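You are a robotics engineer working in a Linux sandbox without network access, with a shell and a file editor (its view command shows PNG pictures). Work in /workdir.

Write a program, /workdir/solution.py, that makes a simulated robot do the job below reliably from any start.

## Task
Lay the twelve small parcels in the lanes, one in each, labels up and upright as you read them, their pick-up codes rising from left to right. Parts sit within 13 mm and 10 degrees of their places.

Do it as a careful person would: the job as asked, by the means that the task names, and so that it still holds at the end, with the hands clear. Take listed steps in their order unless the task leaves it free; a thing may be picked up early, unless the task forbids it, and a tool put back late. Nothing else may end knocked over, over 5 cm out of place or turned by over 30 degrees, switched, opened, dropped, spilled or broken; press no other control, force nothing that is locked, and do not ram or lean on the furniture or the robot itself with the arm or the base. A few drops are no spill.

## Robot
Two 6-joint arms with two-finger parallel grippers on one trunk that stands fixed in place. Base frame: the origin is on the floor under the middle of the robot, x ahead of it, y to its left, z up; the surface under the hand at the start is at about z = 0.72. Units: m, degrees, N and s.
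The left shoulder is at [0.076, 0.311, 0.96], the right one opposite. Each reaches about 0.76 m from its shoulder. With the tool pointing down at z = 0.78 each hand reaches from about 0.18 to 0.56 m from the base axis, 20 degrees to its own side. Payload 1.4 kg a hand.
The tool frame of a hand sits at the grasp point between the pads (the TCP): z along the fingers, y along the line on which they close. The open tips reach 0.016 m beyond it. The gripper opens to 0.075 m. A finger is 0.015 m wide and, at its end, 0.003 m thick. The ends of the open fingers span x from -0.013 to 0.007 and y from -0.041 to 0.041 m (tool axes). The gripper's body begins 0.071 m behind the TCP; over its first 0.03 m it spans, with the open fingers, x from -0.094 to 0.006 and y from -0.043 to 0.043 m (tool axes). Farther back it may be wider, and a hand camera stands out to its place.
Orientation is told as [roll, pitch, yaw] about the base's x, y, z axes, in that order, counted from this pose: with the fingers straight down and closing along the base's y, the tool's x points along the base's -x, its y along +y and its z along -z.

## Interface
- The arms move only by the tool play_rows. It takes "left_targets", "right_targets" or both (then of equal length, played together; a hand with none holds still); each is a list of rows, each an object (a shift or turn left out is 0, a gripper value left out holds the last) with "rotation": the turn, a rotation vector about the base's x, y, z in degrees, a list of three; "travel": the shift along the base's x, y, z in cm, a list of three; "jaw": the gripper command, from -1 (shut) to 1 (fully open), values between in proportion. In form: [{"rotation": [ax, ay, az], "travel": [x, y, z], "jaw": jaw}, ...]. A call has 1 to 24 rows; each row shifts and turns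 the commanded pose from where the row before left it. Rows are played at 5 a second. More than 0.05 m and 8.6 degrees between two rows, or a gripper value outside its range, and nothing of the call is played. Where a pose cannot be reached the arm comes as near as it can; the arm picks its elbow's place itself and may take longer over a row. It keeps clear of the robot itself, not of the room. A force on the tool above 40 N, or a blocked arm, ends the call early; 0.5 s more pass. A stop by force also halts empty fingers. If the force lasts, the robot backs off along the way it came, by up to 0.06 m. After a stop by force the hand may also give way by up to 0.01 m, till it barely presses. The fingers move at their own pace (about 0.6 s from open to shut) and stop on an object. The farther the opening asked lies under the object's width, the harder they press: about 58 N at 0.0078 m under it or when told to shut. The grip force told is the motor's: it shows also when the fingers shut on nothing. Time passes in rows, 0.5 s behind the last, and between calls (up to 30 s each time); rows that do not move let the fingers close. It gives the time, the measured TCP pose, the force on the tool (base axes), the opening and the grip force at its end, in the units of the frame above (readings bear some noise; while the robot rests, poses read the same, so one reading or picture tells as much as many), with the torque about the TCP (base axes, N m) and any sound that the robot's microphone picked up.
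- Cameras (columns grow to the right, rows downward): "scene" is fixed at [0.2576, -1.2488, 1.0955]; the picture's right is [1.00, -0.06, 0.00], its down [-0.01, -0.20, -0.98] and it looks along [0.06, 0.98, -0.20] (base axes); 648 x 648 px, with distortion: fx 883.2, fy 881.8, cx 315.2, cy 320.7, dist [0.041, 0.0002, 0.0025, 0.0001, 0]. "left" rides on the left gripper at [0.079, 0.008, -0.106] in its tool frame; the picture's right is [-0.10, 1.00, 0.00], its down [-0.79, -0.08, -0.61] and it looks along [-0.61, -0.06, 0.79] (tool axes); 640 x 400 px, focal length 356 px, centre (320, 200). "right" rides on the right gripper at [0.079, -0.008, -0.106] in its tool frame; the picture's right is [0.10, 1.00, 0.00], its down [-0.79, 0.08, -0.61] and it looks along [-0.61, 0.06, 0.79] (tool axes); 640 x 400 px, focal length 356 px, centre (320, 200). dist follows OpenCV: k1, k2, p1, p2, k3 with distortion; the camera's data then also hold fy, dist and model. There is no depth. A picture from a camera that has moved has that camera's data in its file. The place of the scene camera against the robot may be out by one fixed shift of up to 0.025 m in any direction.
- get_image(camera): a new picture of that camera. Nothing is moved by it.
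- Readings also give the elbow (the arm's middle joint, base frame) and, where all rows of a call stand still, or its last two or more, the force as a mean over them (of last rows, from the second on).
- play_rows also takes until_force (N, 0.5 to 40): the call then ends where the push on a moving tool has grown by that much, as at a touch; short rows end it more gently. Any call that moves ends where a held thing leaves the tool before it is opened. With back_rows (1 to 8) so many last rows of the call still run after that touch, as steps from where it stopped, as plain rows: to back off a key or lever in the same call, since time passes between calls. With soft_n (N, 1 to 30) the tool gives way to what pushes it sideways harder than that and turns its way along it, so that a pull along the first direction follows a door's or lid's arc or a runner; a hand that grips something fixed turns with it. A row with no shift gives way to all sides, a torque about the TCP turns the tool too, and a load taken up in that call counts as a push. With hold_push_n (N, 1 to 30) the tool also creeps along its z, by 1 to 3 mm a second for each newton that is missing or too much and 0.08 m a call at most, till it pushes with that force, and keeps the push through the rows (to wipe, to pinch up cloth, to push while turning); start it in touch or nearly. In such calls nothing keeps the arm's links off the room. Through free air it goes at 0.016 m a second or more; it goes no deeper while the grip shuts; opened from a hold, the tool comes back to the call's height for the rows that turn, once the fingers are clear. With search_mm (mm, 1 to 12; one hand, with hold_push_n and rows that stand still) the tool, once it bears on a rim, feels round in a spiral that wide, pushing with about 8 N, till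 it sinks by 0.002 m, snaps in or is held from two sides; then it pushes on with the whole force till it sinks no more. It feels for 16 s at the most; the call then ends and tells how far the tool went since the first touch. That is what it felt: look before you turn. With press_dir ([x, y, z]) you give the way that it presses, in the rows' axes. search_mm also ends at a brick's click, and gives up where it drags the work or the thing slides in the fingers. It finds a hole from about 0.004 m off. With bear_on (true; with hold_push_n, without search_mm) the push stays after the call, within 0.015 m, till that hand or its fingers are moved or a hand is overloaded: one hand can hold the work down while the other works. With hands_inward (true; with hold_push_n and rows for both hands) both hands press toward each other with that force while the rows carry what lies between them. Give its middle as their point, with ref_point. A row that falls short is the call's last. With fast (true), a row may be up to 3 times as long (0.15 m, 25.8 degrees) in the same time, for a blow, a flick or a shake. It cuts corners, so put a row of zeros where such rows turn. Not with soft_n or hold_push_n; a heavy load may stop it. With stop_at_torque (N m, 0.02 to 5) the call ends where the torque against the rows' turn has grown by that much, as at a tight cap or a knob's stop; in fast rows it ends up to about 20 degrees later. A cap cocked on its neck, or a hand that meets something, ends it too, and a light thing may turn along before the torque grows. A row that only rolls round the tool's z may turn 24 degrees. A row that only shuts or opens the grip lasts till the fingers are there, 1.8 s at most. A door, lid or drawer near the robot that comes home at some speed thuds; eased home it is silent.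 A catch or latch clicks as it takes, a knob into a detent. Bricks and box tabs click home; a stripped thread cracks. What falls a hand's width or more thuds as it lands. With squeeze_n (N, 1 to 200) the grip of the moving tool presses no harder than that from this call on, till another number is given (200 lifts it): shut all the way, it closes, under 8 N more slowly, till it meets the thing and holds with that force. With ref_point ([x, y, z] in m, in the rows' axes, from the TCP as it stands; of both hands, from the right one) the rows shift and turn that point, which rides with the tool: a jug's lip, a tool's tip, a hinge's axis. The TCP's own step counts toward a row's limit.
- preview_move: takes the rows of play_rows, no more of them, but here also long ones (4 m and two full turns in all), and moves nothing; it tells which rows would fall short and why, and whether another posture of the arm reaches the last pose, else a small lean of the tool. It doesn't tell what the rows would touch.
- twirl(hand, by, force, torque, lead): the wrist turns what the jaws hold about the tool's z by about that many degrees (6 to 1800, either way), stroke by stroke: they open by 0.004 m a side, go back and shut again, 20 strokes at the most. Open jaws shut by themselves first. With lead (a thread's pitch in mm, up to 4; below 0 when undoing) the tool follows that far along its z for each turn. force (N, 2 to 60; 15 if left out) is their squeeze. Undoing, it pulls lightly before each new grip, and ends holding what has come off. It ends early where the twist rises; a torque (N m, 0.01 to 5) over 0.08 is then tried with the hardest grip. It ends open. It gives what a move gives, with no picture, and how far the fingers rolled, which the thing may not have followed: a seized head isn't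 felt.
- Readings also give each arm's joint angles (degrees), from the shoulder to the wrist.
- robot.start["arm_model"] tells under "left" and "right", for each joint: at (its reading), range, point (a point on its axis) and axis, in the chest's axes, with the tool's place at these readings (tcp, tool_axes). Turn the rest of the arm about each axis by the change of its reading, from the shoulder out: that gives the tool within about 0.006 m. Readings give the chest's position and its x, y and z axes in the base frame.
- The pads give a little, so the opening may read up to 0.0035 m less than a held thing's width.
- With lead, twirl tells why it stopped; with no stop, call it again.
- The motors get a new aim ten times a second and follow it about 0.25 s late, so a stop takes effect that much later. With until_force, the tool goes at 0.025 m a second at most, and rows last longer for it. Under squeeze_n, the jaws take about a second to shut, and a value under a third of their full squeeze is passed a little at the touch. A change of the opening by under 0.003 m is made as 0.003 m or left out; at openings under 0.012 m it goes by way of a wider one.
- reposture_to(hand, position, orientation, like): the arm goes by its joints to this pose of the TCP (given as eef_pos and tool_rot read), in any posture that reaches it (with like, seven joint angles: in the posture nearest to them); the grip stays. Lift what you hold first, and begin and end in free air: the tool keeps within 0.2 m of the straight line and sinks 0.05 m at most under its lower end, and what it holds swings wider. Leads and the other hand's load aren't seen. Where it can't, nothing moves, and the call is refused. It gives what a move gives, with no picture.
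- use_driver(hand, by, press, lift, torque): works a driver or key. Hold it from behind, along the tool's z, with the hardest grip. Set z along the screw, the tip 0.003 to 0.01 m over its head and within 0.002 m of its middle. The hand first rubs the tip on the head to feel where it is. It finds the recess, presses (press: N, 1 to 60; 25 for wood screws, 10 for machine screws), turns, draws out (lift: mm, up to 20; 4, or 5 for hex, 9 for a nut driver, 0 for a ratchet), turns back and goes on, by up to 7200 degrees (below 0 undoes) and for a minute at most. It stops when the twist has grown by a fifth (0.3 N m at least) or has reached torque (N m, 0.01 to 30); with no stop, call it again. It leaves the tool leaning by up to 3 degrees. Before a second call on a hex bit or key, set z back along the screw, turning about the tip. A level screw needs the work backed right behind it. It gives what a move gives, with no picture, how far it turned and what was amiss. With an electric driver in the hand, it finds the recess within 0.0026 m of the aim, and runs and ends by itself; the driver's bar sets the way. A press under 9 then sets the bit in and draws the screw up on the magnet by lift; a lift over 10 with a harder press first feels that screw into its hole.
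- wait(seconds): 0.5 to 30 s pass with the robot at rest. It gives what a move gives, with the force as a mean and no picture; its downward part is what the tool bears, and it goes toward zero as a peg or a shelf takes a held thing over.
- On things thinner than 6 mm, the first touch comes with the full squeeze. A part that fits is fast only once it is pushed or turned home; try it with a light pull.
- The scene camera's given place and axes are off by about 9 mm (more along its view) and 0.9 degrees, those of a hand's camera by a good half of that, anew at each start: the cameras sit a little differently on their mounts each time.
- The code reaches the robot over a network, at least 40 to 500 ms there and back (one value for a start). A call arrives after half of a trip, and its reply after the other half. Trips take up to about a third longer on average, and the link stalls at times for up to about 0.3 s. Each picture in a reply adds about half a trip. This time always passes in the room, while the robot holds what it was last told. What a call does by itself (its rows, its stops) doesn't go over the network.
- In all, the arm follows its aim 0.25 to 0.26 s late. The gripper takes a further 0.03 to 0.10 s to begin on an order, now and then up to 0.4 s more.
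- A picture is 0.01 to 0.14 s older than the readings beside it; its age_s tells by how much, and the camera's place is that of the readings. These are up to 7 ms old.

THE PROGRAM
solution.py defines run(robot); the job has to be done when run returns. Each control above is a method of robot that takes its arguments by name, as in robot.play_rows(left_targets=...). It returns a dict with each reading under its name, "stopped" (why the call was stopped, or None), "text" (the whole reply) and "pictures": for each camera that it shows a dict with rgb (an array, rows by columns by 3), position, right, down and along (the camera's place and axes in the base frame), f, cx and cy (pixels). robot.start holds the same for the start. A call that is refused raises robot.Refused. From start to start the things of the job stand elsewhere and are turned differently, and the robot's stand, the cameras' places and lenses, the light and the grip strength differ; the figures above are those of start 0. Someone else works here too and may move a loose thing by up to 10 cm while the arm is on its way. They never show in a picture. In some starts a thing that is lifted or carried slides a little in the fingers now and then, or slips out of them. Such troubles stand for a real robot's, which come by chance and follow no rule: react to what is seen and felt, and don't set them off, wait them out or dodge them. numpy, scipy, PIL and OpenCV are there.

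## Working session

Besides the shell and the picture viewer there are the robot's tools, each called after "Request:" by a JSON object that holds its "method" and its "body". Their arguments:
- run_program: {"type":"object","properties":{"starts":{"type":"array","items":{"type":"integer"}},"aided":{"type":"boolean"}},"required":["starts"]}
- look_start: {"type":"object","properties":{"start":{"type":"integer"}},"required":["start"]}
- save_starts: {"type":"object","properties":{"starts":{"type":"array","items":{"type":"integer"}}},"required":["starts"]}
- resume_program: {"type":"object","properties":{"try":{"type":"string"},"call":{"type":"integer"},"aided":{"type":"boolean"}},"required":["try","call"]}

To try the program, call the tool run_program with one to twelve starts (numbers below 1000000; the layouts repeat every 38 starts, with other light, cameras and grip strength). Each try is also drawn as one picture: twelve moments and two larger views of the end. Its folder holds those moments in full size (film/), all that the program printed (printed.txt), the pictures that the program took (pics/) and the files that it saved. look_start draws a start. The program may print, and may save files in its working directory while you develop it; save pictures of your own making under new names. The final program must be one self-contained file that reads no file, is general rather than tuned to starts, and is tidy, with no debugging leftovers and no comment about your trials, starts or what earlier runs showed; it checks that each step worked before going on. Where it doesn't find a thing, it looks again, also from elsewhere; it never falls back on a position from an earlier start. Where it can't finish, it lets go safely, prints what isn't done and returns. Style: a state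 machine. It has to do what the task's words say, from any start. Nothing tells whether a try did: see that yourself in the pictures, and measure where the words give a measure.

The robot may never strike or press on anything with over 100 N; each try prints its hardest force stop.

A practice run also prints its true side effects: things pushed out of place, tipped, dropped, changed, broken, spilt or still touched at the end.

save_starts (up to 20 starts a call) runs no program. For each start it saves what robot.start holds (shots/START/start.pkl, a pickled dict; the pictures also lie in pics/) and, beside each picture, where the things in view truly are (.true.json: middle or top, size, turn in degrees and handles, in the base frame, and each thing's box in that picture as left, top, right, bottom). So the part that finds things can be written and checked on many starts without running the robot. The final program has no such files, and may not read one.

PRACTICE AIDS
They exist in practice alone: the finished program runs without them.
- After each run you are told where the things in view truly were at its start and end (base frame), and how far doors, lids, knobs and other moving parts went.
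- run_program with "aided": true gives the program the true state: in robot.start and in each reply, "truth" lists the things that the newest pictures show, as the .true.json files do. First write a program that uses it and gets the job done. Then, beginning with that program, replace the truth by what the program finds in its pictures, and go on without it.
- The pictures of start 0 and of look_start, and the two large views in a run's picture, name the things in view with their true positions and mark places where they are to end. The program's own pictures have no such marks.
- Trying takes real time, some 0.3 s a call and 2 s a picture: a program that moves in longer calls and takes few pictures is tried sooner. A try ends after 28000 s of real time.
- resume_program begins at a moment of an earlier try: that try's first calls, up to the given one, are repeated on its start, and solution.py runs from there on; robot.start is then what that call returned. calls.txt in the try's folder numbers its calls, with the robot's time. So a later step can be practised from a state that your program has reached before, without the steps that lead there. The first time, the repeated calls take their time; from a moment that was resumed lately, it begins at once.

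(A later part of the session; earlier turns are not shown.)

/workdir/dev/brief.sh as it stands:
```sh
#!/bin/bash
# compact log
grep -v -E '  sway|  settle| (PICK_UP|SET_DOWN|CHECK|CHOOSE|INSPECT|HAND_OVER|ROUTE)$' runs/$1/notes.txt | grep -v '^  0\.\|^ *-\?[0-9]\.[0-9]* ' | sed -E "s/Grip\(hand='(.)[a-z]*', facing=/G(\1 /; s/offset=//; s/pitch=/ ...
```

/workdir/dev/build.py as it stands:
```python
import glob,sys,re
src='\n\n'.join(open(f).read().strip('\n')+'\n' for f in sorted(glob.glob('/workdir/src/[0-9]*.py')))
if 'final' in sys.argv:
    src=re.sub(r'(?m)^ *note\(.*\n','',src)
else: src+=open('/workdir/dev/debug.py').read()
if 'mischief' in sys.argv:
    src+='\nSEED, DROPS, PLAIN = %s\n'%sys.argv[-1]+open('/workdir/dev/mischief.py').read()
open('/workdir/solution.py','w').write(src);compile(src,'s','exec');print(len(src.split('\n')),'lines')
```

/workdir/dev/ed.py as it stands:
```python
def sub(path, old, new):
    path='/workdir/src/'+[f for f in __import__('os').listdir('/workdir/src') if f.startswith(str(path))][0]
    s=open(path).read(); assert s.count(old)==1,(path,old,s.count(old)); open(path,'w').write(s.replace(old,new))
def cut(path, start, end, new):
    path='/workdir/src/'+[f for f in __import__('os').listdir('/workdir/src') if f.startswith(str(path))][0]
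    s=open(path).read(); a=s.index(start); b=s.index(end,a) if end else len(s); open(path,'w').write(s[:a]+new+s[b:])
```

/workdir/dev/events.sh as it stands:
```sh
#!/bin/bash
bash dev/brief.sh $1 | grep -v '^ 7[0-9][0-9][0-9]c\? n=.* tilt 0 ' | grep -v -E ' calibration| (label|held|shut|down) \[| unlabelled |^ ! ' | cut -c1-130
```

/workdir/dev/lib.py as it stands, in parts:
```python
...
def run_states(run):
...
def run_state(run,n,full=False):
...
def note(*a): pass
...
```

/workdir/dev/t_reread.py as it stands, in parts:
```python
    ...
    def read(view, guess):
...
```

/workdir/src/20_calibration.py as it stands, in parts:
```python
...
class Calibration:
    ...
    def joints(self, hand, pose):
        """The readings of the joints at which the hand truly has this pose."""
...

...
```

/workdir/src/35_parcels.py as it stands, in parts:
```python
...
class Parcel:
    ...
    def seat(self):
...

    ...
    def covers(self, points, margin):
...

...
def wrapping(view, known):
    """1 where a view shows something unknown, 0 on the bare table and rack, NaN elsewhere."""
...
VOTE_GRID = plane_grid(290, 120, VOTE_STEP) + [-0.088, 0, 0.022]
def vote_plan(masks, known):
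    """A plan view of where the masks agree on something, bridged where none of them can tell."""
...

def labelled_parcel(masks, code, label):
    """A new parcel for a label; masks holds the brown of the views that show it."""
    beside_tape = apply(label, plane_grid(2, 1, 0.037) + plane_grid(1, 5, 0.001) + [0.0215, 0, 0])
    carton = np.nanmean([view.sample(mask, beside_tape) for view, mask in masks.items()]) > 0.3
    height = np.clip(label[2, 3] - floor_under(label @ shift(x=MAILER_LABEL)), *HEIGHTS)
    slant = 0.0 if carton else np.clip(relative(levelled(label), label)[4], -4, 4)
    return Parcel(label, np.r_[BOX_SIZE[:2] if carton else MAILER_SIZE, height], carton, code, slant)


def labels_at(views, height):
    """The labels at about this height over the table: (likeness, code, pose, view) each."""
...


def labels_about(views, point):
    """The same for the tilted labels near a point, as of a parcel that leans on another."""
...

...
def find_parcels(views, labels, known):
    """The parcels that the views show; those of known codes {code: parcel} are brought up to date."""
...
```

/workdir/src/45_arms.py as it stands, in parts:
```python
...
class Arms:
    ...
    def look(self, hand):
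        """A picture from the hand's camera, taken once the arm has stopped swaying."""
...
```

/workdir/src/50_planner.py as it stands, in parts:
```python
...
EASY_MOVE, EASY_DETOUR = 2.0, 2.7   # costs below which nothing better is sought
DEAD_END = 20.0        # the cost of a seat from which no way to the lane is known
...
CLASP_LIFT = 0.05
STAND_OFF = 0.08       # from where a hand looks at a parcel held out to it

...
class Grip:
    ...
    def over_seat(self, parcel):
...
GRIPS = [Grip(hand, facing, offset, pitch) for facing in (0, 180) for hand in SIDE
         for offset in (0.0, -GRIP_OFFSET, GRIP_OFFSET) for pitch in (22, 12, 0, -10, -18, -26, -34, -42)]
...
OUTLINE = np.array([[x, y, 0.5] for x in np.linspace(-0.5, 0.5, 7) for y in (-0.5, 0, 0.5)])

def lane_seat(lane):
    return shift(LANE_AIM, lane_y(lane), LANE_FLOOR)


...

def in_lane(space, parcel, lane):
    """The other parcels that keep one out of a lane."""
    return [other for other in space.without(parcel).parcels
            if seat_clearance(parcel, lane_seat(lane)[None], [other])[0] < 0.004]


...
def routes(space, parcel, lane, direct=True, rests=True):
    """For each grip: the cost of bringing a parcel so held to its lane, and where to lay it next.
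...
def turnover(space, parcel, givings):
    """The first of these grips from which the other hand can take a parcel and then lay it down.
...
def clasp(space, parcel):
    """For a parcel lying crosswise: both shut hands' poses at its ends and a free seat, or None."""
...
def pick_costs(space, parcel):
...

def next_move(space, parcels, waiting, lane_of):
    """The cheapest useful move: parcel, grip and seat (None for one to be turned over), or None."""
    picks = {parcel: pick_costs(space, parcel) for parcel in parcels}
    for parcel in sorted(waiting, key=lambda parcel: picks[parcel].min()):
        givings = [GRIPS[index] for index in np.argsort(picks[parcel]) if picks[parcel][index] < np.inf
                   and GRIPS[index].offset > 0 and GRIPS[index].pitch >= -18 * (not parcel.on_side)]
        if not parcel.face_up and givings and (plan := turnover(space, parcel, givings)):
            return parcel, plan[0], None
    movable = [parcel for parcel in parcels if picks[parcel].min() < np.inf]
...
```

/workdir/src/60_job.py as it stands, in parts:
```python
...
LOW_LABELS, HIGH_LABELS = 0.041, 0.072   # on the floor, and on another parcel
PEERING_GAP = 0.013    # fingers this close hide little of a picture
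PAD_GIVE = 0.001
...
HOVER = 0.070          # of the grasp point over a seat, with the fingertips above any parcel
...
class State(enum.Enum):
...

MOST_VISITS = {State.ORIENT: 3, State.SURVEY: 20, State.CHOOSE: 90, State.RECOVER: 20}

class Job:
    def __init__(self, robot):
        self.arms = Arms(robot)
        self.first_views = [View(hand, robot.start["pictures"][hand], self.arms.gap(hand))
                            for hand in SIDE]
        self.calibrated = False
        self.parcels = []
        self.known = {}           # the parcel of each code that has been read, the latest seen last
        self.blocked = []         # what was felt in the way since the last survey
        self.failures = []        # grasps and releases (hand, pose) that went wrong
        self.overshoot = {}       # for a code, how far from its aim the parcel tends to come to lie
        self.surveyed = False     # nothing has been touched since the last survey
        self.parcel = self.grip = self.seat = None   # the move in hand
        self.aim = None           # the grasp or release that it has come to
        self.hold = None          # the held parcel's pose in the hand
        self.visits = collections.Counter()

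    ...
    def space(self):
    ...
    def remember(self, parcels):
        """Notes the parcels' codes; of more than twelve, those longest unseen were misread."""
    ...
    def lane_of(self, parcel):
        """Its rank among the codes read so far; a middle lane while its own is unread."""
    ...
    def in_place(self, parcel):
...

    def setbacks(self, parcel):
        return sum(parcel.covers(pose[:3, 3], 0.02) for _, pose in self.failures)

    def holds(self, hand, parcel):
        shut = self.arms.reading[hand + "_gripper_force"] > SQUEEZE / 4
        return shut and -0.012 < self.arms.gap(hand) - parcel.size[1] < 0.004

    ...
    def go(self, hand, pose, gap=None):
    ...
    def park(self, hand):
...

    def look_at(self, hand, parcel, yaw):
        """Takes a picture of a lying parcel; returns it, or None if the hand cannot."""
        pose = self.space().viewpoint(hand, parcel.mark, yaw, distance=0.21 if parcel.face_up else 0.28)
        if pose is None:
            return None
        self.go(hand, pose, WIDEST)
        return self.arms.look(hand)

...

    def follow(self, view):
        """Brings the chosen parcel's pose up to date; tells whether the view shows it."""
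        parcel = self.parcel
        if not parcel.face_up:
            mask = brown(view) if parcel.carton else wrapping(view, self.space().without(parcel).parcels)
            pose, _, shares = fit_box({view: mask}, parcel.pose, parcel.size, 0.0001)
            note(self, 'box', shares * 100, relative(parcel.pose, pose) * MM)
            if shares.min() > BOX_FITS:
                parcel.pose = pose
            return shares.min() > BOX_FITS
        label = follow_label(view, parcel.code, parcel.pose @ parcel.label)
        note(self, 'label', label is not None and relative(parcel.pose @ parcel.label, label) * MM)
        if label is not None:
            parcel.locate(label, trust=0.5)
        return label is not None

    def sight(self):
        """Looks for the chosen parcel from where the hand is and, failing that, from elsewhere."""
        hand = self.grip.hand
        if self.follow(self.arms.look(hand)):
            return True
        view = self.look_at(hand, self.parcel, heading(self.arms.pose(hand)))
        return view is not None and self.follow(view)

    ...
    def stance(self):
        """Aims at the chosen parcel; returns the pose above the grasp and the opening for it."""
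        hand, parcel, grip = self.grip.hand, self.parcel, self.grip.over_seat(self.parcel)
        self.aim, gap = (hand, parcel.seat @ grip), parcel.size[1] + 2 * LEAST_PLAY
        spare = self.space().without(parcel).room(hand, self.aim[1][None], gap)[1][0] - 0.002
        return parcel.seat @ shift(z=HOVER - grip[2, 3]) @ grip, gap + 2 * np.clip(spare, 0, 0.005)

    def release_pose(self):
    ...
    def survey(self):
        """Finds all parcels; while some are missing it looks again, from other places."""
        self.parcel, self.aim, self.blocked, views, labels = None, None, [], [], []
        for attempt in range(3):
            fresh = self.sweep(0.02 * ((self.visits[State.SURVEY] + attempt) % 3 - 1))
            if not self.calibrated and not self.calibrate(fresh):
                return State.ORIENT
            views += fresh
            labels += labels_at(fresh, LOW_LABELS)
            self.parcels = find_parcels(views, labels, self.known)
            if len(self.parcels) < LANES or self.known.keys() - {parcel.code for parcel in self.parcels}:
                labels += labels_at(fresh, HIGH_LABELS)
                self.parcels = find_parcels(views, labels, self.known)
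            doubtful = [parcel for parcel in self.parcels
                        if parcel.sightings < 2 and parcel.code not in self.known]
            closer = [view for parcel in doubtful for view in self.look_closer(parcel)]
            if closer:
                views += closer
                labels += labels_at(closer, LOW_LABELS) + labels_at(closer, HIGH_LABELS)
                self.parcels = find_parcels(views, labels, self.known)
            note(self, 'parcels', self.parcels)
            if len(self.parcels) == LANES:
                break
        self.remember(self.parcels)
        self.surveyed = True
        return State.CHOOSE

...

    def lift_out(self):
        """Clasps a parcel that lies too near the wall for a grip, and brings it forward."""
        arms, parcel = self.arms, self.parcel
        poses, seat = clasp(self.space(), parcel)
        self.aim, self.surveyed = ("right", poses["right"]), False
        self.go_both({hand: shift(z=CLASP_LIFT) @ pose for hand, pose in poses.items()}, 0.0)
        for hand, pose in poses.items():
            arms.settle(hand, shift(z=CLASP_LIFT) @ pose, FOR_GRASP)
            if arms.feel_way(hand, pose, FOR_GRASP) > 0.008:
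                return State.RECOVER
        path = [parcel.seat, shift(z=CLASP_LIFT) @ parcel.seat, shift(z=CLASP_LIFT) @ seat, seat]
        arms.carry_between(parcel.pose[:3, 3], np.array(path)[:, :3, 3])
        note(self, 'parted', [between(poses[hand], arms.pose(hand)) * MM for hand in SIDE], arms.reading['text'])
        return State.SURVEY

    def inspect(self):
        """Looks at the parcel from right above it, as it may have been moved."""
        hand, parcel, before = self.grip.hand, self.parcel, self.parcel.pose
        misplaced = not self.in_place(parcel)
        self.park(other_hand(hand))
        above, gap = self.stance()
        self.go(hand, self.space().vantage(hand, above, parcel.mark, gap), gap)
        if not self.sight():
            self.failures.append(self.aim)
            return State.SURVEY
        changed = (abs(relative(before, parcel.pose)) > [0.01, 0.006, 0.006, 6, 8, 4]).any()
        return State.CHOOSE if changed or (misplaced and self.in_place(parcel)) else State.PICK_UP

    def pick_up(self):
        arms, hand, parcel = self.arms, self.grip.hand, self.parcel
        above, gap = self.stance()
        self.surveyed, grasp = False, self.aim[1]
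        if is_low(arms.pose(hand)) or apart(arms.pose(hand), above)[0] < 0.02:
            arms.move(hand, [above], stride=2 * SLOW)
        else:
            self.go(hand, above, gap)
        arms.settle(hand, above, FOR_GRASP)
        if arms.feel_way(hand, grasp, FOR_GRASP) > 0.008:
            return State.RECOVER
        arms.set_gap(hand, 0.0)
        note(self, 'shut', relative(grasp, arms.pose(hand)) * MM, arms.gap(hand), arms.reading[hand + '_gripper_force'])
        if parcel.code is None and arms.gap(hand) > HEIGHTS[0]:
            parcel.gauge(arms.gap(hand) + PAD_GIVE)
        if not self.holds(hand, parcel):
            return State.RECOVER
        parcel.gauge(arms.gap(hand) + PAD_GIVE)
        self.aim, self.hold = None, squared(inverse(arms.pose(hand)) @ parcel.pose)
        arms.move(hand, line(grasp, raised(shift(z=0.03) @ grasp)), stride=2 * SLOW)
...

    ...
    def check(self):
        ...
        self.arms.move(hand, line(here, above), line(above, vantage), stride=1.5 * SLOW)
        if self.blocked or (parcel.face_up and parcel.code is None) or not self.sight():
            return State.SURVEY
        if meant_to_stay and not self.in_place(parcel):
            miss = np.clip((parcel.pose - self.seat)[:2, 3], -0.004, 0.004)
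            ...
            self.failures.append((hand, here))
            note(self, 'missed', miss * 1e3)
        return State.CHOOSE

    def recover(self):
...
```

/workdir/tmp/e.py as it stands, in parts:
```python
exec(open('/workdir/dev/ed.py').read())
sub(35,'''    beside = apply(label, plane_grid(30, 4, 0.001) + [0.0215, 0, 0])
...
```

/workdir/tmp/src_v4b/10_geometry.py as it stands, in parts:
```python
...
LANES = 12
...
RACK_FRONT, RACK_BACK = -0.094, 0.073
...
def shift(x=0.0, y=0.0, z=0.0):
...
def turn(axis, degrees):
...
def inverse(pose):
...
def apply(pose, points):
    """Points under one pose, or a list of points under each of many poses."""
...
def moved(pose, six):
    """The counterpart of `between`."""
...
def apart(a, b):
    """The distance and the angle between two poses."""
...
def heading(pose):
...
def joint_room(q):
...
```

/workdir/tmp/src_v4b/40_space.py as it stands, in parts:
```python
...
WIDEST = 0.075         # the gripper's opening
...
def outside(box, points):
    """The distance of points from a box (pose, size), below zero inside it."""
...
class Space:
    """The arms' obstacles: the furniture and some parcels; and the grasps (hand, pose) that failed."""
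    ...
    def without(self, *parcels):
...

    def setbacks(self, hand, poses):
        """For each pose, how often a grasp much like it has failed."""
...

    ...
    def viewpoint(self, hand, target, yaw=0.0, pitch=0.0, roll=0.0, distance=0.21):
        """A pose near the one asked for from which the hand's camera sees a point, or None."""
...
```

```bash
cd /workdir; export OMP_NUM_THREADS=1 OPENBLAS_NUM_THREADS=1; python - <<'E'
exec(open('/workdir/dev/ed.py').read())
sub(35,'''def labelled_parcel(''','''def unexplained(views, parcels):
    """The point about which the most is seen that is none of these parcels."""
    plan = cv2.blur(vote_plan({view: wrapping(view, parcels) for view in views}, parcels), (15, 15))
    return VOTE_GRID[np.unravel_index(plan.argmax(), plan.shape)]


def labelled_parcel(''')
sub(40,'''    def setbacks(self, hand, poses):''','''    def troubles(self, parcel):
        """How often a grasp or a release has failed where a parcel lies."""
        return sum(parcel.covers(pose[:3, 3], 0.02) for _, pose in self.failures)

    def setbacks(self, hand, poses):''')
sub(50,'''STAND_OFF = 0.08 ''','''CROWDED = 0.012        # parcels nearer than this hamper each other
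TROUBLED, HOPELESS = 2, 7   # failures after which room is made round a parcel, or it is left
STAND_OFF = 0.08 ''')
sub(50,'''def in_lane(''','''def close_together(one, other):
    return min(outside((a.pose, a.size), apply(b.pose, SKIN * b.size)).min()
               for a, b in ((one, other), (other, one))) < CROWDED


def in_lane(''')
sub(50,'''

def lane_seat(''','''SKIN = np.concatenate([OUTLINE * [1, 1, z] for z in (-1, 0, 1)])


def lane_seat(''')
cut(50,'def next_move',None,'''def turning_move(space, picks, group):
    """The easiest move that turns one of some parcels over, or None."""
    for parcel in sorted(group, key=lambda parcel: picks[parcel].min()):
        usable = [GRIPS[index] for index in np.argsort(picks[parcel]) if picks[parcel][index] < np.inf]
        givings = [grip for grip in usable if grip.offset > 0 and grip.pitch >= -18 * (not parcel.on_side)]
        if givings and (plan := turnover(space, parcel, givings)):
            return parcel, plan[0], None
    return None


def next_move(space, parcels, waiting, lane_of):
    """The move that best serves the waiting parcels: parcel, grip and seat, or None.

    The seat is None for a parcel that is to be turned over.
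    """
    picks = {parcel: pick_costs(space, parcel) for parcel in parcels}
    movable = [parcel for parcel in parcels if picks[parcel].min() < np.inf]

    def cheapest(group, direct=True, rests=True, worst=np.inf):
        moves = []
        for parcel in group:
            costs, seats = routes(space, parcel, lane_of(parcel), direct and parcel.face_up, rests)
            best = np.argmin(picks[parcel] + costs)
            moves.append((picks[parcel][best] + costs[best], parcel, GRIPS[best], seats[best]))
            if rests and moves[-1][0] < EASY_DETOUR:
                break
        moves = [move for move in moves if move[0] < worst]
        return min(moves, key=lambda move: move[0])[1:] if moves else None

    def bars(parcel, stuck):
        return close_together(parcel, stuck) or (
            apart(parcel.pose, stuck.pose)[0] < 0.2 and pick_costs(space.without(parcel), stuck).min() < np.inf)

    ready = [parcel for parcel in waiting if parcel in movable]
    unturned = [parcel for parcel in ready if not parcel.face_up]
    perched = [parcel for parcel in ready if not parcel.flat]
    blockers = {parcel: in_lane(space, parcel, lane_of(parcel)) for parcel in ready if parcel.face_up}
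    free = [parcel for parcel in blockers if not blockers[parcel]]
    in_the_way = [parcel for parcel in movable if any(parcel in own for own in blockers.values())]
    hampering = [parcel for parcel in movable for other in waiting
                 if space.troubles(parcel) < TROUBLED <= space.troubles(other) and close_together(parcel, other)]
    barring = [parcel for parcel in movable for other in waiting if other not in ready and bars(parcel, other)]
    return (cheapest(hampering, direct=False) or turning_move(space, picks, unturned) or cheapest(perched)
            or cheapest(free, rests=False, worst=EASY_MOVE) or cheapest(free, worst=DEAD_END)
            or cheapest(in_the_way, direct=False) or cheapest(barring + unturned, direct=False))
''')
sub(60,"{State.ORIENT: 3, State.SURVEY: 20, State.CHOOSE: 90, State.RECOVER: 20}","{State.ORIENT: 3, State.SURVEY: 30, State.CHOOSE: 120, State.RECOVER: 24}")
sub(60,'''        self.parcel = self.grip = self.seat = None ''','''        self.unsettled = False    # since then, a parcel has been taken from a heap
        self.parcel = self.grip = self.seat = None ''')
cut(60,'    def setbacks(self, parcel)','    def holds','''    def in_heap(self, parcel):
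        """Whether taking it may uncover a parcel or let one topple."""
        return any(close_together(parcel, other) for other in self.parcels
                   if not other.flat or self.space().troubles(other) >= TROUBLED)

''')
cut(60,'    def look_at(','    def follow(','''    def look_at(self, hand, point, yaw, distance):
        """Takes a picture of a point; returns it, or None if the hand cannot."""
        pose = self.space().viewpoint(hand, point, yaw, distance=distance)
        if pose is None:
            return None
        self.go(hand, pose, WIDEST)
        return self.arms.look(hand)

    def look_closer(self, point):
        """Two more pictures of a point, by the hand on its side."""
        hand = "left" if point[1] > self.arms.calibration.base[1, 3] else "right"
        views = [self.look_at(hand, point, yaw, distance) for yaw, distance in ((-25, FAR), (25, NEAR))]
        self.park(hand)
        return [view for view in views if view is not None]

''')
sub(60,'''        view = self.look_at(hand, self.parcel, heading(self.arms.pose(hand)))
''','''        view = self.look_at(hand, self.parcel.mark, heading(self.arms.pose(hand)),
                            NEAR if self.parcel.face_up else FAR)
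''')
sub(60,'''PEERING_GAP = 0.013 ''','''NEAR, FAR = 0.21, 0.28   # a camera's distance from a label, and from a whole parcel
PEERING_GAP = 0.013 ''')
sub(60,'''        return parcel.seat @ shift(z=HOVER - grip[2, 3]) @ grip, gap + 2 * np.clip(spare, 0, 0.005)
''','''        gap += 2 * np.clip(spare, 0, 0.005 if parcel.code else 0.012)
        return parcel.seat @ shift(z=HOVER - grip[2, 3]) @ grip, gap
''')
cut(60,'            doubtful = [parcel','    def lift_out','''            doubtful = [parcel.mark for parcel in self.parcels if parcel.sightings < 2]
            if len(self.parcels) < LANES:
                doubtful.append(unexplained(views, self.parcels))
            for point in doubtful:
                closer = self.look_closer(point)
                views += closer
                labels += labels_at(closer, LOW_LABELS) + labels_at(closer, HIGH_LABELS)
                labels += labels_about(fresh + closer, point)
            if doubtful:
                self.parcels = find_parcels(views, labels, self.known)
            note(self, 'parcels', self.parcels)
            if len(self.parcels) == LANES or any(parcel.code and not parcel.flat for parcel in self.parcels):
                break
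        self.remember(self.parcels)
        self.surveyed, self.unsettled = True, False
        return State.CHOOSE

    def choose(self):
        """Picks the next move: first for parcels that give trouble, lie on others or are unread."""
        self.aim, space = None, self.space()
        hopeful = [parcel for parcel in self.parcels if space.troubles(parcel) < HOPELESS]
        waiting = [parcel for parcel in hopeful if not self.in_place(parcel)]
        for group in ([parcel for parcel in waiting if space.troubles(parcel) >= TROUBLED],
                      [parcel for parcel in waiting if parcel.code and not parcel.flat],
                      [parcel for parcel in waiting if parcel.code is None], waiting):
            for self.parcel in group:
                if self.parcel.pose[0, 3] > RACK_BACK and clasp(space, self.parcel):
                    return State.LIFT_OUT
            move = group and next_move(space, hopeful, group, self.lane_of)
            if move:
                self.parcel, self.grip, self.seat = move
                note(self, 'move', self.parcel.code, self.parcel.pose[:3, 3], round(heading(self.parcel.pose)), self.grip, self.seat is not None and (self.seat[:3, 3].round(3), round(heading(self.seat))))
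                return State.INSPECT
        return State.FINISH if self.surveyed else State.SURVEY

''')
sub(60,'''        """Looks at the parcel from right above it, as it may have been moved."""
        hand, parcel, before = self.grip.hand, self.parcel, self.parcel.pose
        misplaced = not self.in_place(parcel)
''','''        """Looks at the parcel from right above it, as it may have been moved.

        One that cannot be made out from there is taken if a second survey has found it again.
        """
        hand, parcel, before = self.grip.hand, self.parcel, self.parcel.pose
        misplaced, confirmed = not self.in_place(parcel), self.surveyed and self.space().troubles(parcel)
''')
sub(60,'''        if not self.sight():
            self.failures''','''        if not self.sight() and not confirmed:
            self.failures''')
sub(60,'''        self.surveyed, grasp = False, self.aim[1]
''','''        self.surveyed, self.unsettled, grasp = False, self.in_heap(parcel), self.aim[1]
''')
sub(60,'''        if self.blocked or (parcel.face_up and parcel.code is None) or not self.sight():
            return State.SURVEY
''','''        if self.blocked or (parcel.face_up and parcel.code is None) or not self.sight():
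            return State.SURVEY
''')
sub(60,'''            note(self, 'missed', miss * 1e3)
        return State.CHOOSE
''','''            note(self, 'missed', miss * 1e3)
        return State.SURVEY if self.unsettled else State.CHOOSE
''')
sub(60,"self.surveyed, self.unsettled = True, False","self.surveyed = True")
sub(60,"# since then, a parcel has been taken from a heap","# the parcel in hand was taken from a heap")
E
python - <<'E'
exec(open('/workdir/dev/lib.py').read())
import glob
for run in ['015_start27','015_start29','015_start30','015_start31','015_start34','015_start36','015_start37','015_start8','016_start10','014_start25']:
    S=[s for s in run_states(run) if s['state']=='HAND_OVER']
    for s in S[:2]:
        C,P=run_state(run,s['call']);p=P[s['chosen']];sp=Space(C,P);g=Grip(*s['grip']);r=turnover(sp,p,[g])
        if r:
            m=r[2][0]@inverse(shift(z=-p.size[2]/2)@turn('z',g.facing)@g.over_seat(p));print(run,C.values[:2],g,m[:3,3]*1e3,[round(float(joint_room(C.joints(h,q))),1) for h,q in zip((g.hand,r[1].hand),r[2])])
E
```

```text
015_start27 [0.52 0.1 ] Grip(hand='left', facing=0, offset=0.025, pitch=-10) [ -40. -150.  210.] [26.5, 14.0]
015_start27 [0.52 0.1 ] Grip(hand='left', facing=0, offset=0.025, pitch=-10) [ -40. -180.  190.] [26.4, 10.3]
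015_start29 [0.51 0.14] Grip(hand='left', facing=0, offset=0.025, pitch=-10) [-40. -90. 230.] [18.4, 14.5]
015_start29 [0.51 0.14] Grip(hand='left', facing=0, offset=0.025, pitch=-10) [-40. -90. 230.] [18.8, 14.7]
015_start30 [ 0.63 -0.06] Grip(hand='right', facing=0, offset=0.025, pitch=-10) [-120.   30.  130.] [12.6, 17.2]
015_start30 [ 0.63 -0.06] Grip(hand='left', facing=0, offset=0.025, pitch=-10) [-60.   0. 170.] [14.3, 13.0]
015_start31 [0.52 0.01] Grip(hand='left', facing=0, offset=0.025, pitch=0) [-40. -60. 190.] [17.3, 11.8]
015_start31 [0.52 0.01] Grip(hand='left', facing=0, offset=0.025, pitch=0) [-40. -60. 190.] [17.5, 11.9]
015_start34 [0.62 0.1 ] Grip(hand='left', facing=180, offset=0.025, pitch=-10) [ -80. -150.  150.] [24.4, 14.5]
015_start34 [0.62 0.1 ] Grip(hand='left', facing=0, offset=0.025, pitch=-10) [ -80. -150.  150.] [24.7, 14.6]
015_start36 [0.62 0.04] Grip(hand='left', facing=0, offset=0.025, pitch=-10) [ -60. -120.  150.] [26.6, 14.1]
015_start36 [0.62 0.04] Grip(hand='right', facing=0, offset=0.025, pitch=-10) [-60.  30. 130.] [25.3, 16.3]
015_start37 [0.62 0.05] Grip(hand='left', facing=0, offset=0.025, pitch=-10) [ -60. -120.  150.] [27.0, 13.2]
015_start37 [0.62 0.05] Grip(hand='left', facing=180, offset=0.025, pitch=-10) [ -60. -120.  150.] [27.0, 13.2]
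015_start8 [0.62 0.05] Grip(hand='left', facing=0, offset=0.025, pitch=-10) [ -80. -150.  150.] [28.0, 11.7]
015_start8 [0.62 0.05] Grip(hand='right', facing=0, offset=0.025, pitch=-10) [-60.  30. 130.] [26.7, 15.1]
016_start10 [0.46 0.1 ] Grip(hand='right', facing=180, offset=0.025, pitch=0) [-40. -60. 270.] [19.4, 12.1]
016_start10 [0.46 0.1 ] Grip(hand='left', facing=0, offset=0.025, pitch=12) [-160. -180.  270.] [16.3, 5.3]
014_start25 [0.62 0.05] Grip(hand='left', facing=0, offset=0.025, pitch=-10) [ -60. -120.  150.] [26.2, 15.3]
014_start25 [0.62 0.05] Grip(hand='right', facing=0, offset=0.025, pitch=-10) [-40. -60. 150.] [17.5, 16.6]
```

```bash
cd /workdir; python dev/build.py
```

```text
2079 lines
```

Request:
{"method": "run_program", "body": {"starts": [38,39,40,41,42,43,44,45,46,47,48,49]}}

```text
start 38: the program ran to its end; ended at 1207 s after 657 calls; force stops 0; side effects: none; picture: runs/017_start38/film.png
truly, at the start (base frame, m): 
truly, at the end (base frame, m): small parcel middle [0.568, 0.444, 0.749], turned -90.0 degrees; small parcel middle [0.565, 0.373, 0.75], turned -90.0 degrees; small parcel middle [0.567, 0.301, 0.746], turned -90.0 degrees; small parcel middle [0.565, 0.23, 0.753], turned -90.0 degrees; small parcel middle [0.569, 0.157, 0.747], turned -90.0 degrees; small parcel middle [0.567, 0.087, 0.75], turned -90.0 degrees; small parcel middle [0.566, 0.014, 0.747], turned -90.0 degrees; small parcel middle [0.565, -0.059, 0.753], turned -90.0 degrees; small parcel middle [0.567, -0.129, 0.751], turned -91.0 degrees; small parcel middle [0.567, -0.203, 0.746], turned -90.0 degrees; small parcel middle [0.566, -0.275, 0.749], turned -90.0 degrees; small parcel middle [0.566, -0.345, 0.751],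 turned -90.0 degrees
truly, parts that move: door lever turns from 0 (shut) to 40 (open) degrees: -0 at the start, -0 to -0 on the way, -0 at the end
PICK_UP ended early: stopped in row 7 (left hand): the held thing left the tool; the commanded pose is now the measured one
All parcels lie in their lanes.

start 39: the program ran to its end; ended at 853 s after 469 calls; force stops 0; side effects: none; picture: runs/017_start39/film.png
truly, at the start (base frame, m): 
truly, at the end (base frame, m): small parcel middle [0.517, 0.301, 0.746], turned -91.0 degrees; small parcel middle [0.514, 0.229, 0.753], turned -90.0 degrees; small parcel middle [0.518, 0.156, 0.747], turned -90.0 degrees; small parcel middle [0.516, 0.086, 0.75], turned -90.0 degrees; small parcel middle [0.516, 0.01, 0.747], turned -90.0 degrees; small parcel middle [0.515, -0.059, 0.753], turned -90.0 degrees; small parcel middle [0.516, -0.13, 0.751], turned -91.0 degrees; small parcel middle [0.52, -0.202, 0.746], turned -89.0 degrees; small parcel middle [0.514, -0.274, 0.749], turned -90.0 degrees; small parcel middle [0.513, -0.348, 0.751], turned -90.0 degrees
truly, parts that move: door lever turns from 0 (shut) to 40 (open) degrees: -0 at the start, -0 to -0 on the way, -0 at the end
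All parcels lie in their lanes.

start 40: the program ran to its end; ended at 785 s after 443 calls; force stops 0; side effects: none; picture: runs/017_start40/film.png
truly, at the start (base frame, m): 
truly, at the end (base frame, m): small parcel middle [0.57, 0.395, 0.749], turned -90.0 degrees; small parcel middle [0.569, 0.323, 0.75], turned -90.0 degrees; small parcel middle [0.566, 0.251, 0.746], turned -90.0 degrees; small parcel middle [0.566, 0.179, 0.753], turned -90.0 degrees; small parcel middle [0.568, 0.107, 0.747], turned -90.0 degrees; small parcel middle [0.569, 0.036, 0.75], turned -90.0 degrees; small parcel middle [0.568, -0.036, 0.747], turned -90.0 degrees; small parcel middle [0.566, -0.108, 0.753], turned -90.0 degrees; small parcel middle [0.567, -0.181, 0.751], turned -91.0 degrees; small parcel middle [0.568, -0.251, 0.746], turned -89.0 degrees; small parcel middle [0.565, -0.324, 0.749], turned -90.0 degrees; small parcel middle [0.567, -0.397, 0.751], turned -92.0 degrees
truly, parts that move: door lever turns from 0 (shut) to 40 (open) degrees: -0 at the start, -0 to -0 on the way, -0 at the end
All parcels lie in their lanes.

start 41: the program ran to its end; ended at 1089 s after 539 calls; force stops 0; side effects: none; picture: runs/017_start41/film.png
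truly, at the start (base frame, m): 
truly, at the end (base frame, m): small parcel middle [0.57, 0.443, 0.749], turned -90.0 degrees; small parcel middle [0.566, 0.371, 0.75], turned -90.0 degrees; small parcel middle [0.567, 0.299, 0.746], turned -90.0 degrees; small parcel middle [0.566, 0.226, 0.753], turned -90.0 degrees; small parcel middle [0.57, 0.156, 0.747], turned -90.0 degrees; small parcel middle [0.568, 0.084, 0.75], turned -90.0 degrees; small parcel middle [0.567, 0.012, 0.747], turned -90.0 degrees; small parcel middle [0.567, -0.057, 0.753], turned -90.0 degrees; small parcel middle [0.566, -0.13, 0.751], turned -91.0 degrees; small parcel middle [0.567, -0.202, 0.746], turned -90.0 degrees; small parcel middle [0.566, -0.275, 0.749], turned -90.0 degrees; small parcel middle [0.566, -0.346, 0.751], turned -90.0 degrees
truly, parts that move: door lever turns from 0 (shut) to 40 (open) degrees: -0 at the start, -0 to -0 on the way, -0 at the end
PICK_UP ended early: stopped in row 6 (left hand): the held thing left the tool; the commanded pose is now the measured one
SET_DOWN ended early: stopped in row 9 (left hand): the held thing left the tool; the commanded pose is now the measured one
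All parcels lie in their lanes.

start 42: the program ran to its end; ended at 811 s after 447 calls; force stops 0; side effects: none; picture: runs/017_start42/film.png
truly, at the start (base frame, m): 
truly, at the end (base frame, m): small parcel middle [0.465, 0.346, 0.749], turned -90.0 degrees; small parcel middle [0.464, 0.274, 0.75], turned -90.0 degrees; small parcel middle [0.467, 0.202, 0.746], turned -90.0 degrees; small parcel middle [0.467, 0.128, 0.753], turned -90.0 degrees; small parcel middle [0.465, 0.055, 0.747], turned -90.0 degrees; small parcel middle [0.463, -0.017, 0.75], turned -89.0 degrees; small parcel middle [0.467, -0.087, 0.747], turned -90.0 degrees; small parcel middle [0.463, -0.159, 0.756], turned -90.0 degrees; small parcel middle [0.462, -0.233, 0.751], turned -91.0 degrees; small parcel middle [0.463, -0.303, 0.746], turned -90.0 degrees; small parcel middle [0.463, -0.374, 0.749], turned -91.0 degrees; small parcel middle [0.462, -0.446, 0.751], turned -90.0 degrees; door lever middle [0.089, 0.772, 1.021], turned to -0.0 degrees (shut 0.0, open 40.0)
truly, parts that move: door lever turns from 0 (shut) to 40 (open) degrees: -0 at the start, -0 to -0 on the way, -0 at the end
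All parcels lie in their lanes.

start 43: the program ran to its end; ended at 1032 s after 553 calls; force stops 0; side effects: none; picture: runs/017_start43/film.png
truly, at the start (base frame, m): 
truly, at the end (base frame, m): small parcel middle [0.517, 0.445, 0.749], turned -89.0 degrees; small parcel middle [0.517, 0.373, 0.75], turned -91.0 degrees; small parcel middle [0.518, 0.3, 0.746], turned -90.0 degrees; small parcel middle [0.518, 0.228, 0.753], turned -89.0 degrees; small parcel middle [0.518, 0.157, 0.747], turned -90.0 degrees; small parcel middle [0.518, 0.083, 0.75], turned -90.0 degrees; small parcel middle [0.516, 0.013, 0.747], turned -89.0 degrees; small parcel middle [0.517, -0.058, 0.753], turned -90.0 degrees; small parcel middle [0.518, -0.131, 0.751], turned -91.0 degrees; small parcel middle [0.521, -0.202, 0.746], turned -89.0 degrees; small parcel middle [0.516, -0.275, 0.749], turned -90.0 degrees; small parcel middle [0.515, -0.348, 0.751], turned -90.0 degrees
PICK_UP ended early: stopped in row 5 (right hand): the held thing left the tool; the commanded pose is now the measured one
PICK_UP ended early: stopped in row 6 (right hand): the held thing left the tool; the commanded pose is now the measured one
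PICK_UP ended early: stopped in row 6 (right hand): the held thing left the tool; the commanded pose is now the measured one
All parcels lie in their lanes.

start 44: the program ran to its end; ended at 856 s after 451 calls; force stops 0; side effects: none; picture: runs/017_start44/film.png
truly, at the start (base frame, m): 
truly, at the end (base frame, m): small parcel middle [0.619, 0.393, 0.749], turned -92.0 degrees; small parcel middle [0.617, 0.322, 0.75], turned -90.0 degrees; small parcel middle [0.62, 0.252, 0.746], turned -90.0 degrees; small parcel middle [0.618, 0.177, 0.753], turned -90.0 degrees; small parcel middle [0.619, 0.107, 0.747], turned -90.0 degrees; small parcel middle [0.62, 0.032, 0.75], turned -90.0 degrees; small parcel middle [0.619, -0.039, 0.747], turned -89.0 degrees; small parcel middle [0.617, -0.108, 0.753], turned -90.0 degrees; small parcel middle [0.62, -0.178, 0.751], turned -89.0 degrees; small parcel middle [0.621, -0.253, 0.746], turned -90.0 degrees; small parcel middle [0.617, -0.324, 0.749], turned -90.0 degrees; small parcel middle [0.618, -0.398, 0.751], turned -91.0 degrees; door lever middle [0.239, 0.822, 1.021], turned to -0.0 degrees (shut 0.0, open 40.0)
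truly, parts that move: door lever turns from 0 (shut) to 40 (open) degrees: -0 at the start, -0 to -0 on the way, -0 at the end
All parcels lie in their lanes.

start 45: the program ran to its end; ended at 881 s after 492 calls; force stops 0; side effects: none; picture: runs/017_start45/film.png
truly, at the start (base frame, m): small parcel middle [0.356, -0.138, 0.737], turned 67.0 degrees; small parcel middle [0.57, -0.13, 0.75], turned -90.0 degrees; small parcel middle [0.403, 0.142, 0.734], turned -87.0 degrees; small parcel middle [0.365, -0.351, 0.741], turned 57.0 degrees; small parcel middle [0.358, 0.233, 0.735], turned 101.0 degrees; small parcel middle [0.387, 0.439, 0.738], turned 51.0 degrees; small parcel middle [0.57, 0.372, 0.747], turned -92.0 degrees; small parcel middle [0.394, -0.028, 0.741], turned 89.0 degrees; small parcel middle [0.391, 0.324, 0.739], turned 92.0 degrees; small parcel middle [0.57, 0.086, 0.746], turned -90.0 degrees; small parcel middle [0.388, -0.238, 0.737], turned 96.0 degrees; small parcel middle [0.37, 0.059, 0.739], turned -99.0 degrees
truly, at the end (base frame, m): small parcel middle [0.567, 0.445, 0.749], turned -90.0 degrees; small parcel middle [0.566, 0.373, 0.75], turned -90.0 degrees; small parcel middle [0.567, 0.301, 0.746], turned -91.0 degrees; small parcel middle [0.566, 0.229, 0.753], turned -90.0 degrees; small parcel middle [0.569, 0.156, 0.747], turned -90.0 degrees; small parcel middle [0.57, 0.084, 0.75], turned -90.0 degrees; small parcel middle [0.569, 0.013, 0.747], turned -90.0 degrees; small parcel middle [0.567, -0.058, 0.753], turned -90.0 degrees; small parcel middle [0.565, -0.13, 0.751], turned -91.0 degrees; small parcel middle [0.57, -0.202, 0.746], turned -89.0 degrees; small parcel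 middle [0.566, -0.274, 0.749], turned -90.0 degrees; small parcel middle [0.568, -0.347, 0.751], turned -89.0 degrees
All parcels lie in their lanes.

start 46: the program ran to its end; ended at 1035 s after 556 calls; force stops 0; side effects: none; picture: runs/017_start46/film.png
truly, at the start (base frame, m): 
truly, at the end (base frame, m): small parcel middle [0.623, 0.446, 0.749], turned -89.0 degrees; small parcel middle [0.618, 0.373, 0.75], turned -90.0 degrees; small parcel middle [0.619, 0.3, 0.746], turned -90.0 degrees; small parcel middle [0.617, 0.23, 0.753], turned -89.0 degrees; small parcel middle [0.619, 0.156, 0.747], turned -90.0 degrees; small parcel middle [0.62, 0.087, 0.75], turned -90.0 degrees; small parcel middle [0.62, 0.014, 0.747], turned -91.0 degrees; small parcel middle [0.617, -0.059, 0.753], turned -90.0 degrees; small parcel middle [0.617, -0.131, 0.751], turned -90.0 degrees; small parcel middle [0.618, -0.202, 0.746], turned -90.0 degrees; small parcel middle [0.617, -0.274, 0.749], turned -91.0 degrees; small parcel middle [0.619, -0.349, 0.751], turned -90.0 degrees
PICK_UP ended early: stopped in row 5 (left hand): the held thing left the tool; the commanded pose is now the measured one
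All parcels lie in their lanes.

start 47: the program ran to its end; ended at 1136 s after 656 calls; force stops 0; side effects: none; picture: runs/017_start47/film.png
truly, at the start (base frame, m): small parcel middle [0.424, -0.192, 0.737], turned -96.0 degrees; small parcel middle [0.62, -0.18, 0.75], turned -90.0 degrees; small parcel middle [0.471, 0.074, 0.734], turned -68.0 degrees; small parcel middle [0.415, -0.446, 0.741], turned -149.0 degrees; small parcel middle [0.407, 0.184, 0.735], turned 78.0 degrees; small parcel middle [0.432, 0.437, 0.738], turned 5.0 degrees; small parcel middle [0.62, 0.324, 0.747], turned -90.0 degrees; small parcel middle [0.422, -0.116, 0.741], turned 88.0 degrees; small parcel middle [0.444, 0.273, 0.739], turned -90.0 degrees; small parcel middle [0.62, 0.036, 0.746], turned -90.0 degrees; small parcel middle [0.402, -0.301, 0.737], turned 91.0 degrees; small parcel middle [0.403, -0.042, 0.739], turned -86.0 degrees
truly, at the end (base frame, m): small parcel middle [0.616, 0.393, 0.749], turned -90.0 degrees; small parcel middle [0.618, 0.323, 0.75], turned -90.0 degrees; small parcel middle [0.618, 0.251, 0.746], turned -90.0 degrees; small parcel middle [0.617, 0.179, 0.753], turned -90.0 degrees; small parcel middle [0.618, 0.106, 0.747], turned -90.0 degrees; small parcel middle [0.619, 0.035, 0.75], turned -90.0 degrees; small parcel middle [0.619, -0.037, 0.747], turned -88.0 degrees; small parcel middle [0.616, -0.108, 0.753], turned -89.0 degrees; small parcel middle [0.616, -0.181, 0.751], turned -87.0 degrees; small parcel middle [0.62, -0.253, 0.746], turned -90.0 degrees; small parcel middle [0.616, -0.325, 0.749], turned -90.0 degrees; small parcel middle [0.616, -0.401, 0.751], turned -90.0 degrees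; door lever middle [0.239, 0.822, 1.021], turned to -0.0 degrees (shut 0.0, open 40.0)
truly, parts that move: door lever turns from 0 (shut) to 40 (open) degrees: -0 at the start, -0 to -0 on the way, -0 at the end
PICK_UP ended early: stopped in row 4 (left hand): the held thing left the tool; the commanded pose is now the measured one
SET_DOWN ended early: stopped in row 8 (right hand): the held thing left the tool; the commanded pose is now the measured one
PICK_UP ended early: stopped in row 5 (left hand): the held thing left the tool; the commanded pose is now the measured one
SET_DOWN ended early: stopped in row 11 (left hand): the held thing left the tool; the commanded pose is now the measured one
All parcels lie in their lanes.

start 48: the program ran to its end; ended at 2167 s after 1000 calls; force stops 0; side effects: none; picture: runs/017_start48/film.png
truly, at the start (base frame, m): 
truly, at the end (base frame, m): small parcel middle [0.204, 0.006, 0.735], turned -26.0 degrees; small parcel middle [0.465, 0.425, 0.75], turned -89.0 degrees; small parcel middle [0.467, 0.35, 0.746], turned -91.0 degrees; small parcel middle [0.466, 0.279, 0.753], turned -89.0 degrees; small parcel middle [0.467, 0.207, 0.747], turned -90.0 degrees; small parcel middle [0.467, 0.133, 0.75], turned -91.0 degrees; small parcel middle [0.465, 0.064, 0.747], turned -90.0 degrees; small parcel middle [0.464, -0.009, 0.753], turned -90.0 degrees; small parcel middle [0.466, -0.081, 0.751], turned -91.0 degrees; small parcel middle [0.468, -0.154, 0.746], turned -89.0 degrees; small parcel middle [0.464, -0.225, 0.749], turned -90.0 degrees; small parcel middle [0.466, -0.298, 0.751], turned -90.0 degrees
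SET_DOWN ended early: stopped in row 9 (left hand): the held thing left the tool; the commanded pose is now the measured one
SET_DOWN ended early: stopped in row 4 (left hand): the held thing left the tool; the commanded pose is now the measured one
SET_DOWN ended early: stopped in row 18 (left hand): the held thing left the tool; the commanded pose is now the measured one
PICK_UP ended early: stopped in row 5 (right hand): the held thing left the tool; the commanded pose is now the measured one
SET_DOWN ended early: stopped in row 5 (right hand): the held thing left the tool; the commanded pose is now the measured one
HAND_OVER ended early: stopped in row 7 (right hand): the held thing left the tool; the commanded pose is now the measured one
PICK_UP ended early: stopped in row 5 (right hand): the held thing left the tool; the commanded pose is now the measured one
Not in place: unread

start 49: the program ran to its end; ended at 1039 s after 539 calls; force stops 0; side effects: none; picture: runs/017_start49/film.png
truly, at the start (base frame, m): 
truly, at the end (base frame, m): small parcel middle [0.618, 0.394, 0.749], turned -89.0 degrees; small parcel middle [0.619, 0.322, 0.75], turned -90.0 degrees; small parcel middle [0.618, 0.251, 0.746], turned -90.0 degrees; small parcel middle [0.617, 0.177, 0.753], turned -88.0 degrees; small parcel middle [0.618, 0.107, 0.747], turned -90.0 degrees; small parcel middle [0.618, 0.038, 0.75], turned -91.0 degrees; small parcel middle [0.619, -0.036, 0.747], turned -89.0 degrees; small parcel middle [0.617, -0.108, 0.753], turned -90.0 degrees; small parcel middle [0.618, -0.18, 0.751], turned -91.0 degrees; small parcel middle [0.621, -0.253, 0.746], turned -91.0 degrees; small parcel middle [0.615, -0.324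, 0.749], turned -90.0 degrees; small parcel middle [0.619, -0.395, 0.751], turned -89.0 degrees
truly, parts that move: door lever turns from 0 (shut) to 40 (open) degrees: -0 at the start, -0 to -0 on the way, -0 at the end
SET_DOWN ended early: stopped in row 4 (left hand): the held thing left the tool; the commanded pose is now the measured one
All parcels lie in their lanes.
```

```bash
cd /workdir; bash dev/events.sh 017_start48 | tail -90
```

```text
 91 434 207.6 read [((0.92), 7102, ([-33.5, -0.2, 0.4, 0.3, 0.7, 0.7]))]
 91 434 207.6 grasp [ 4.2 1.6 0.5 0.6 -0.9 1.2] -0.025
 94 445 215.2 taken [-0. 0.2 -1.1 -0.3 0.1 0.1] 0.0513 0.0517
 97 460 224.1 onward 2.3065 [-0.165 -0.096 0. ] 45.0
 104 485 237.5 move 7208 [-0.003 -0.035 0.033] 0 G(l 0, 0.0, -10) (([-0.004, -0.108, 0.012]), 0)
 118 522 267.3 move 7102 [-0.165 -0.096 0.015] 45 G(l 0, 0.0, -10) (([-0.004, 0.108, 0.012]), 0)
 125 543 285.8 STOP stopped in row 9 (left hand): the held thing left the tool; the commanded pose is now the measured one
 125 543 285.8 RECOVER
 126 546 289.0 SURVEY
 175 686 378.6 parcels 11 
 7102c n=2 [-79.5 2.2 39.6] yaw 7.2 tilt 27 [113. 52.7 30.8]
 175 688 378.6 move 7102 [-0.079 0.002 0.04 ] 7 G(l 0, -0.025, -10) (([-0.004, 0.108, 0.012]), 0)
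 188 726 412.1 SURVEY
 232 826 470.4 parcels 12 
 232 828 470.4 move 7012 [-0.193 -0.214 0.016] -155 G(l 0, 0.0, -18) (([-0.004, 0.396, 0.012]), 0)
 240 860 501.3 STOP stopped in row 4 (left hand): the held thing left the tool; the commanded pose is now the measured one
 240 860 501.3 RECOVER
 241 865 506.1 SURVEY
 290 1026 601.2 parcels 12 
 ? n=0 [-268.9 -94.6 16.8] yaw 64.1 tilt 180 [115.2 50.2 33.7]
 290 1028 601.2 move 7146 [-0. 0.325 0.026] 0 G(l 0, 0.0, -10) (([-0.004, -0.036, 0.012]), 0)
 303 1064 633.3 move 7021 [ 0.001 -0.179 0.029] 0 G(l 0, 0.0, -26) (([-0.004, 0.324, 0.012]), 0)
 310 1084 652.5 STOP stopped in row 18 (left hand): the held thing left the tool; the commanded pose is now the measured one
 310 1084 652.5 RECOVER
 311 1086 655.2 SURVEY
 362 1226 749.9 parcels 12 
 ? n=0 [-268.9 -94.7 16.8] yaw 63.9 tilt 180 [116.1 50.3 33.5]
 362 1229 749.9 move 7304 [-0. 0.036 0.026] 0 G(l 0, 0.0, -42) (([-0.004, -0.252, 0.012]), 0)
 370 1256 775.5 held False 0.0507
 375 1271 783.9 move 7120 [-0.191 0.393 0.017] 138 G(l 0, 0.0, -10) (([-0.004, 0.036, 0.012]), 0)
 390 1316 817.2 move 7280 [-0.207 0.284 0.018] -1 G(l 0, 0.0, 22) (([-0.185, -0.168, 0. ]), 45)
 403 1353 846.4 move 7280 [-0.185 -0.168 0.018] 45 G(r 0, 0.0, -10) (([-0.004, -0.18 , 0.012]), 0)
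 410 1374 867.2 STOP stopped in row 5 (right hand): the held thing left the tool; the commanded pose is now the measured one
 410 1374 867.2 RECOVER
 411 1378 870.8 SURVEY
 462 1512 965.6 parcels 12 
 ? n=0 [-268.6 -94.4 16.5] yaw 64.3 tilt 180 [115.7 50. 32.9]
 462 1517 965.6 move 7280 [-0.175 -0.181 0.018] 26 G(r 0, 0.025, -18) (([-0.004, -0.18 , 0.012]), 0)
 464 1532 979.9 label False
 478 1569 1005.3 move 7340 [-0.195 -0.319 0.016] -178 G(r 180, 0.0, 12) (([-0.165, -0.288, 0. ]), 135)
 492 1600 1034.4 move 7340 [-0.167 -0.288 0.016] 135 G(r 0, 0.0, -10) (([-0.004, -0.324, 0.012]), 0)
 506 1633 1067.6 move 7415 [-0.198 0.011 0.019] -5 G(r 0, 0.0, 12) (([-0.145, -0.096, 0. ]), 90)
 513 1645 1086.6 STOP stopped in row 5 (right hand): the held thing left the tool; the commanded pose is now the measured one
 513 1645 1086.6 RECOVER
 514 1649 1091.5 SURVEY
 568 1786 1202.3 parcels 12 
 ? n=0 [-268.6 -94.2 16. ] yaw 64.0 tilt 180 [116.3 51.2 32. ]
 ? n=0 [-162.4 -8. 28.3] yaw 71.4 tilt 180 [103.1 37.1 56.6]
 568 1789 1202.3 move None [-0.162 -0.008 0.028] 71 G(l 0, 0.025, 0) False
 570 1806 1220.9 box [93.9 16.6] [-3.4 1.4 -0. -0. -0. 3.6]
 572 1809 1223.8 box [85.8 88.9] [ 1.9 2.2 -0. 0. -0. 3.6]
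 580 1836 1242.5 read []
 580 1836 1242.5 grasp [-4.9 -0.1 2.2 -0. 0.1 0.3] -0.0326
 584 1850 1251.5 taken [ 0.4 -1.4 -0.8 -0.1 -0.1 -0.4] 0.0527 0.0384
 587 1861 1258.8 onward 1.7804 [-0.165 -0.24 0. ] -60.0
 592 1877 1271.6 SURVEY
 646 2053 1385.4 parcels 12 
 ? n=0 [-268.5 -94.5 16.2] yaw 64.0 tilt 180 [116.6 50.9 32.4]
 ? n=0 [-167. -237.4 17.6] yaw 118.5 tilt 180 [117. 54. 35.2]
 646 2055 1385.4 move None [-0.167 -0.237 0.018] 118 G(r 0, 0.025, -10) False
 648 2076 1402.5 box [78.6 99.9] [-4.9 0.5 -0. 0. -0. 0.1]
 653 2091 1414.7 STOP stopped in row 7 (right hand): the held thing left the tool; the commanded pose is now the measured one
 653 2091 1414.7 RECOVER
 654 2094 1418.4 SURVEY
 703 2236 1512.4 parcels 12 
 ? n=0 [-268.6 -94.7 16. ] yaw 64.2 tilt 180 [115.9 50.7 32.1]
 703 2238 1512.4 move 7415 [-0.186 -0.152 0.019] -173 G(r 180, 0.0, 12) (([-0.145, -0.216, 0. ]), 105)
 705 2250 1525.8 label False
 707 2254 1528.5 label False
 707 2254 1528.5 SURVEY
 756 2415 1627.8 parcels 12 
 ? n=0 [-268.4 -94.4 16.1] yaw 64.3 tilt 180 [115.9 50.4 32.2]
 756 2419 1627.8 move 7035 [-0.186 0.095 0.013] 180 G(l 180, 0.0, 12) (([-0.185, 0.096, 0. ]), 75)
 770 2472 1664.6 move 7035 [-0.184 0.095 0.014] 75 G(l 0, 0.0, -10) (([-0.004, 0.252, 0.012]), 0)
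 786 2522 1699.6 move 7053 [-0.199 -0.428 0.02 ] -146 G(r 180, 0.0, 12) (([-0.165, -0.096, 0. ]), -120)
 800 2570 1730.5 move 7053 [-0.165 -0.094 0.02 ] -120 G(l 0, 0.0, -18) (([-0.004, 0.18 , 0.012]), 0)
 815 2620 1764.6 SURVEY
 864 2812 1864.6 parcels 12 
 ? n=0 [-268.4 -94.3 16.6] yaw 64.1 tilt 180 [116.2 50.4 33.2]
 864 2817 1864.6 move 7415 [-0.196 -0.243 0.019] -173 G(r 180, 0.0, 12) (([-0.145, -0.288, 0. ]), 90)
 870 2847 1887.9 STOP stopped in row 5 (right hand): the held thing left the tool; the commanded pose is now the measured one
 870 2847 1887.9 RECOVER
 871 2851 1891.1 SURVEY
 922 3023 1990.3 parcels 12 
 ? n=0 [-268.6 -94.8 16.1] yaw 64.1 tilt 180 [115.1 50.8 32.2]
 922 3027 1990.3 move 7415 [-0.196 -0.243 0.019] -167 G(l 0, 0.0, -18) (([-0.165, -0.264, 0. ]), -60)
 937 3085 2031.6 move 7415 [-0.165 -0.264 0.019] -60 G(r 0, 0.0, -10) (([-0.004, -0.396, 0.012]), 0)
 951 3129 2065.1 SURVEY
1000 3297 2166.7 parcels 12 
 ? n=0 [-268.6 -94.6 16.4] yaw 64.1 tilt 180 [115.6 50.8 32.8]
```

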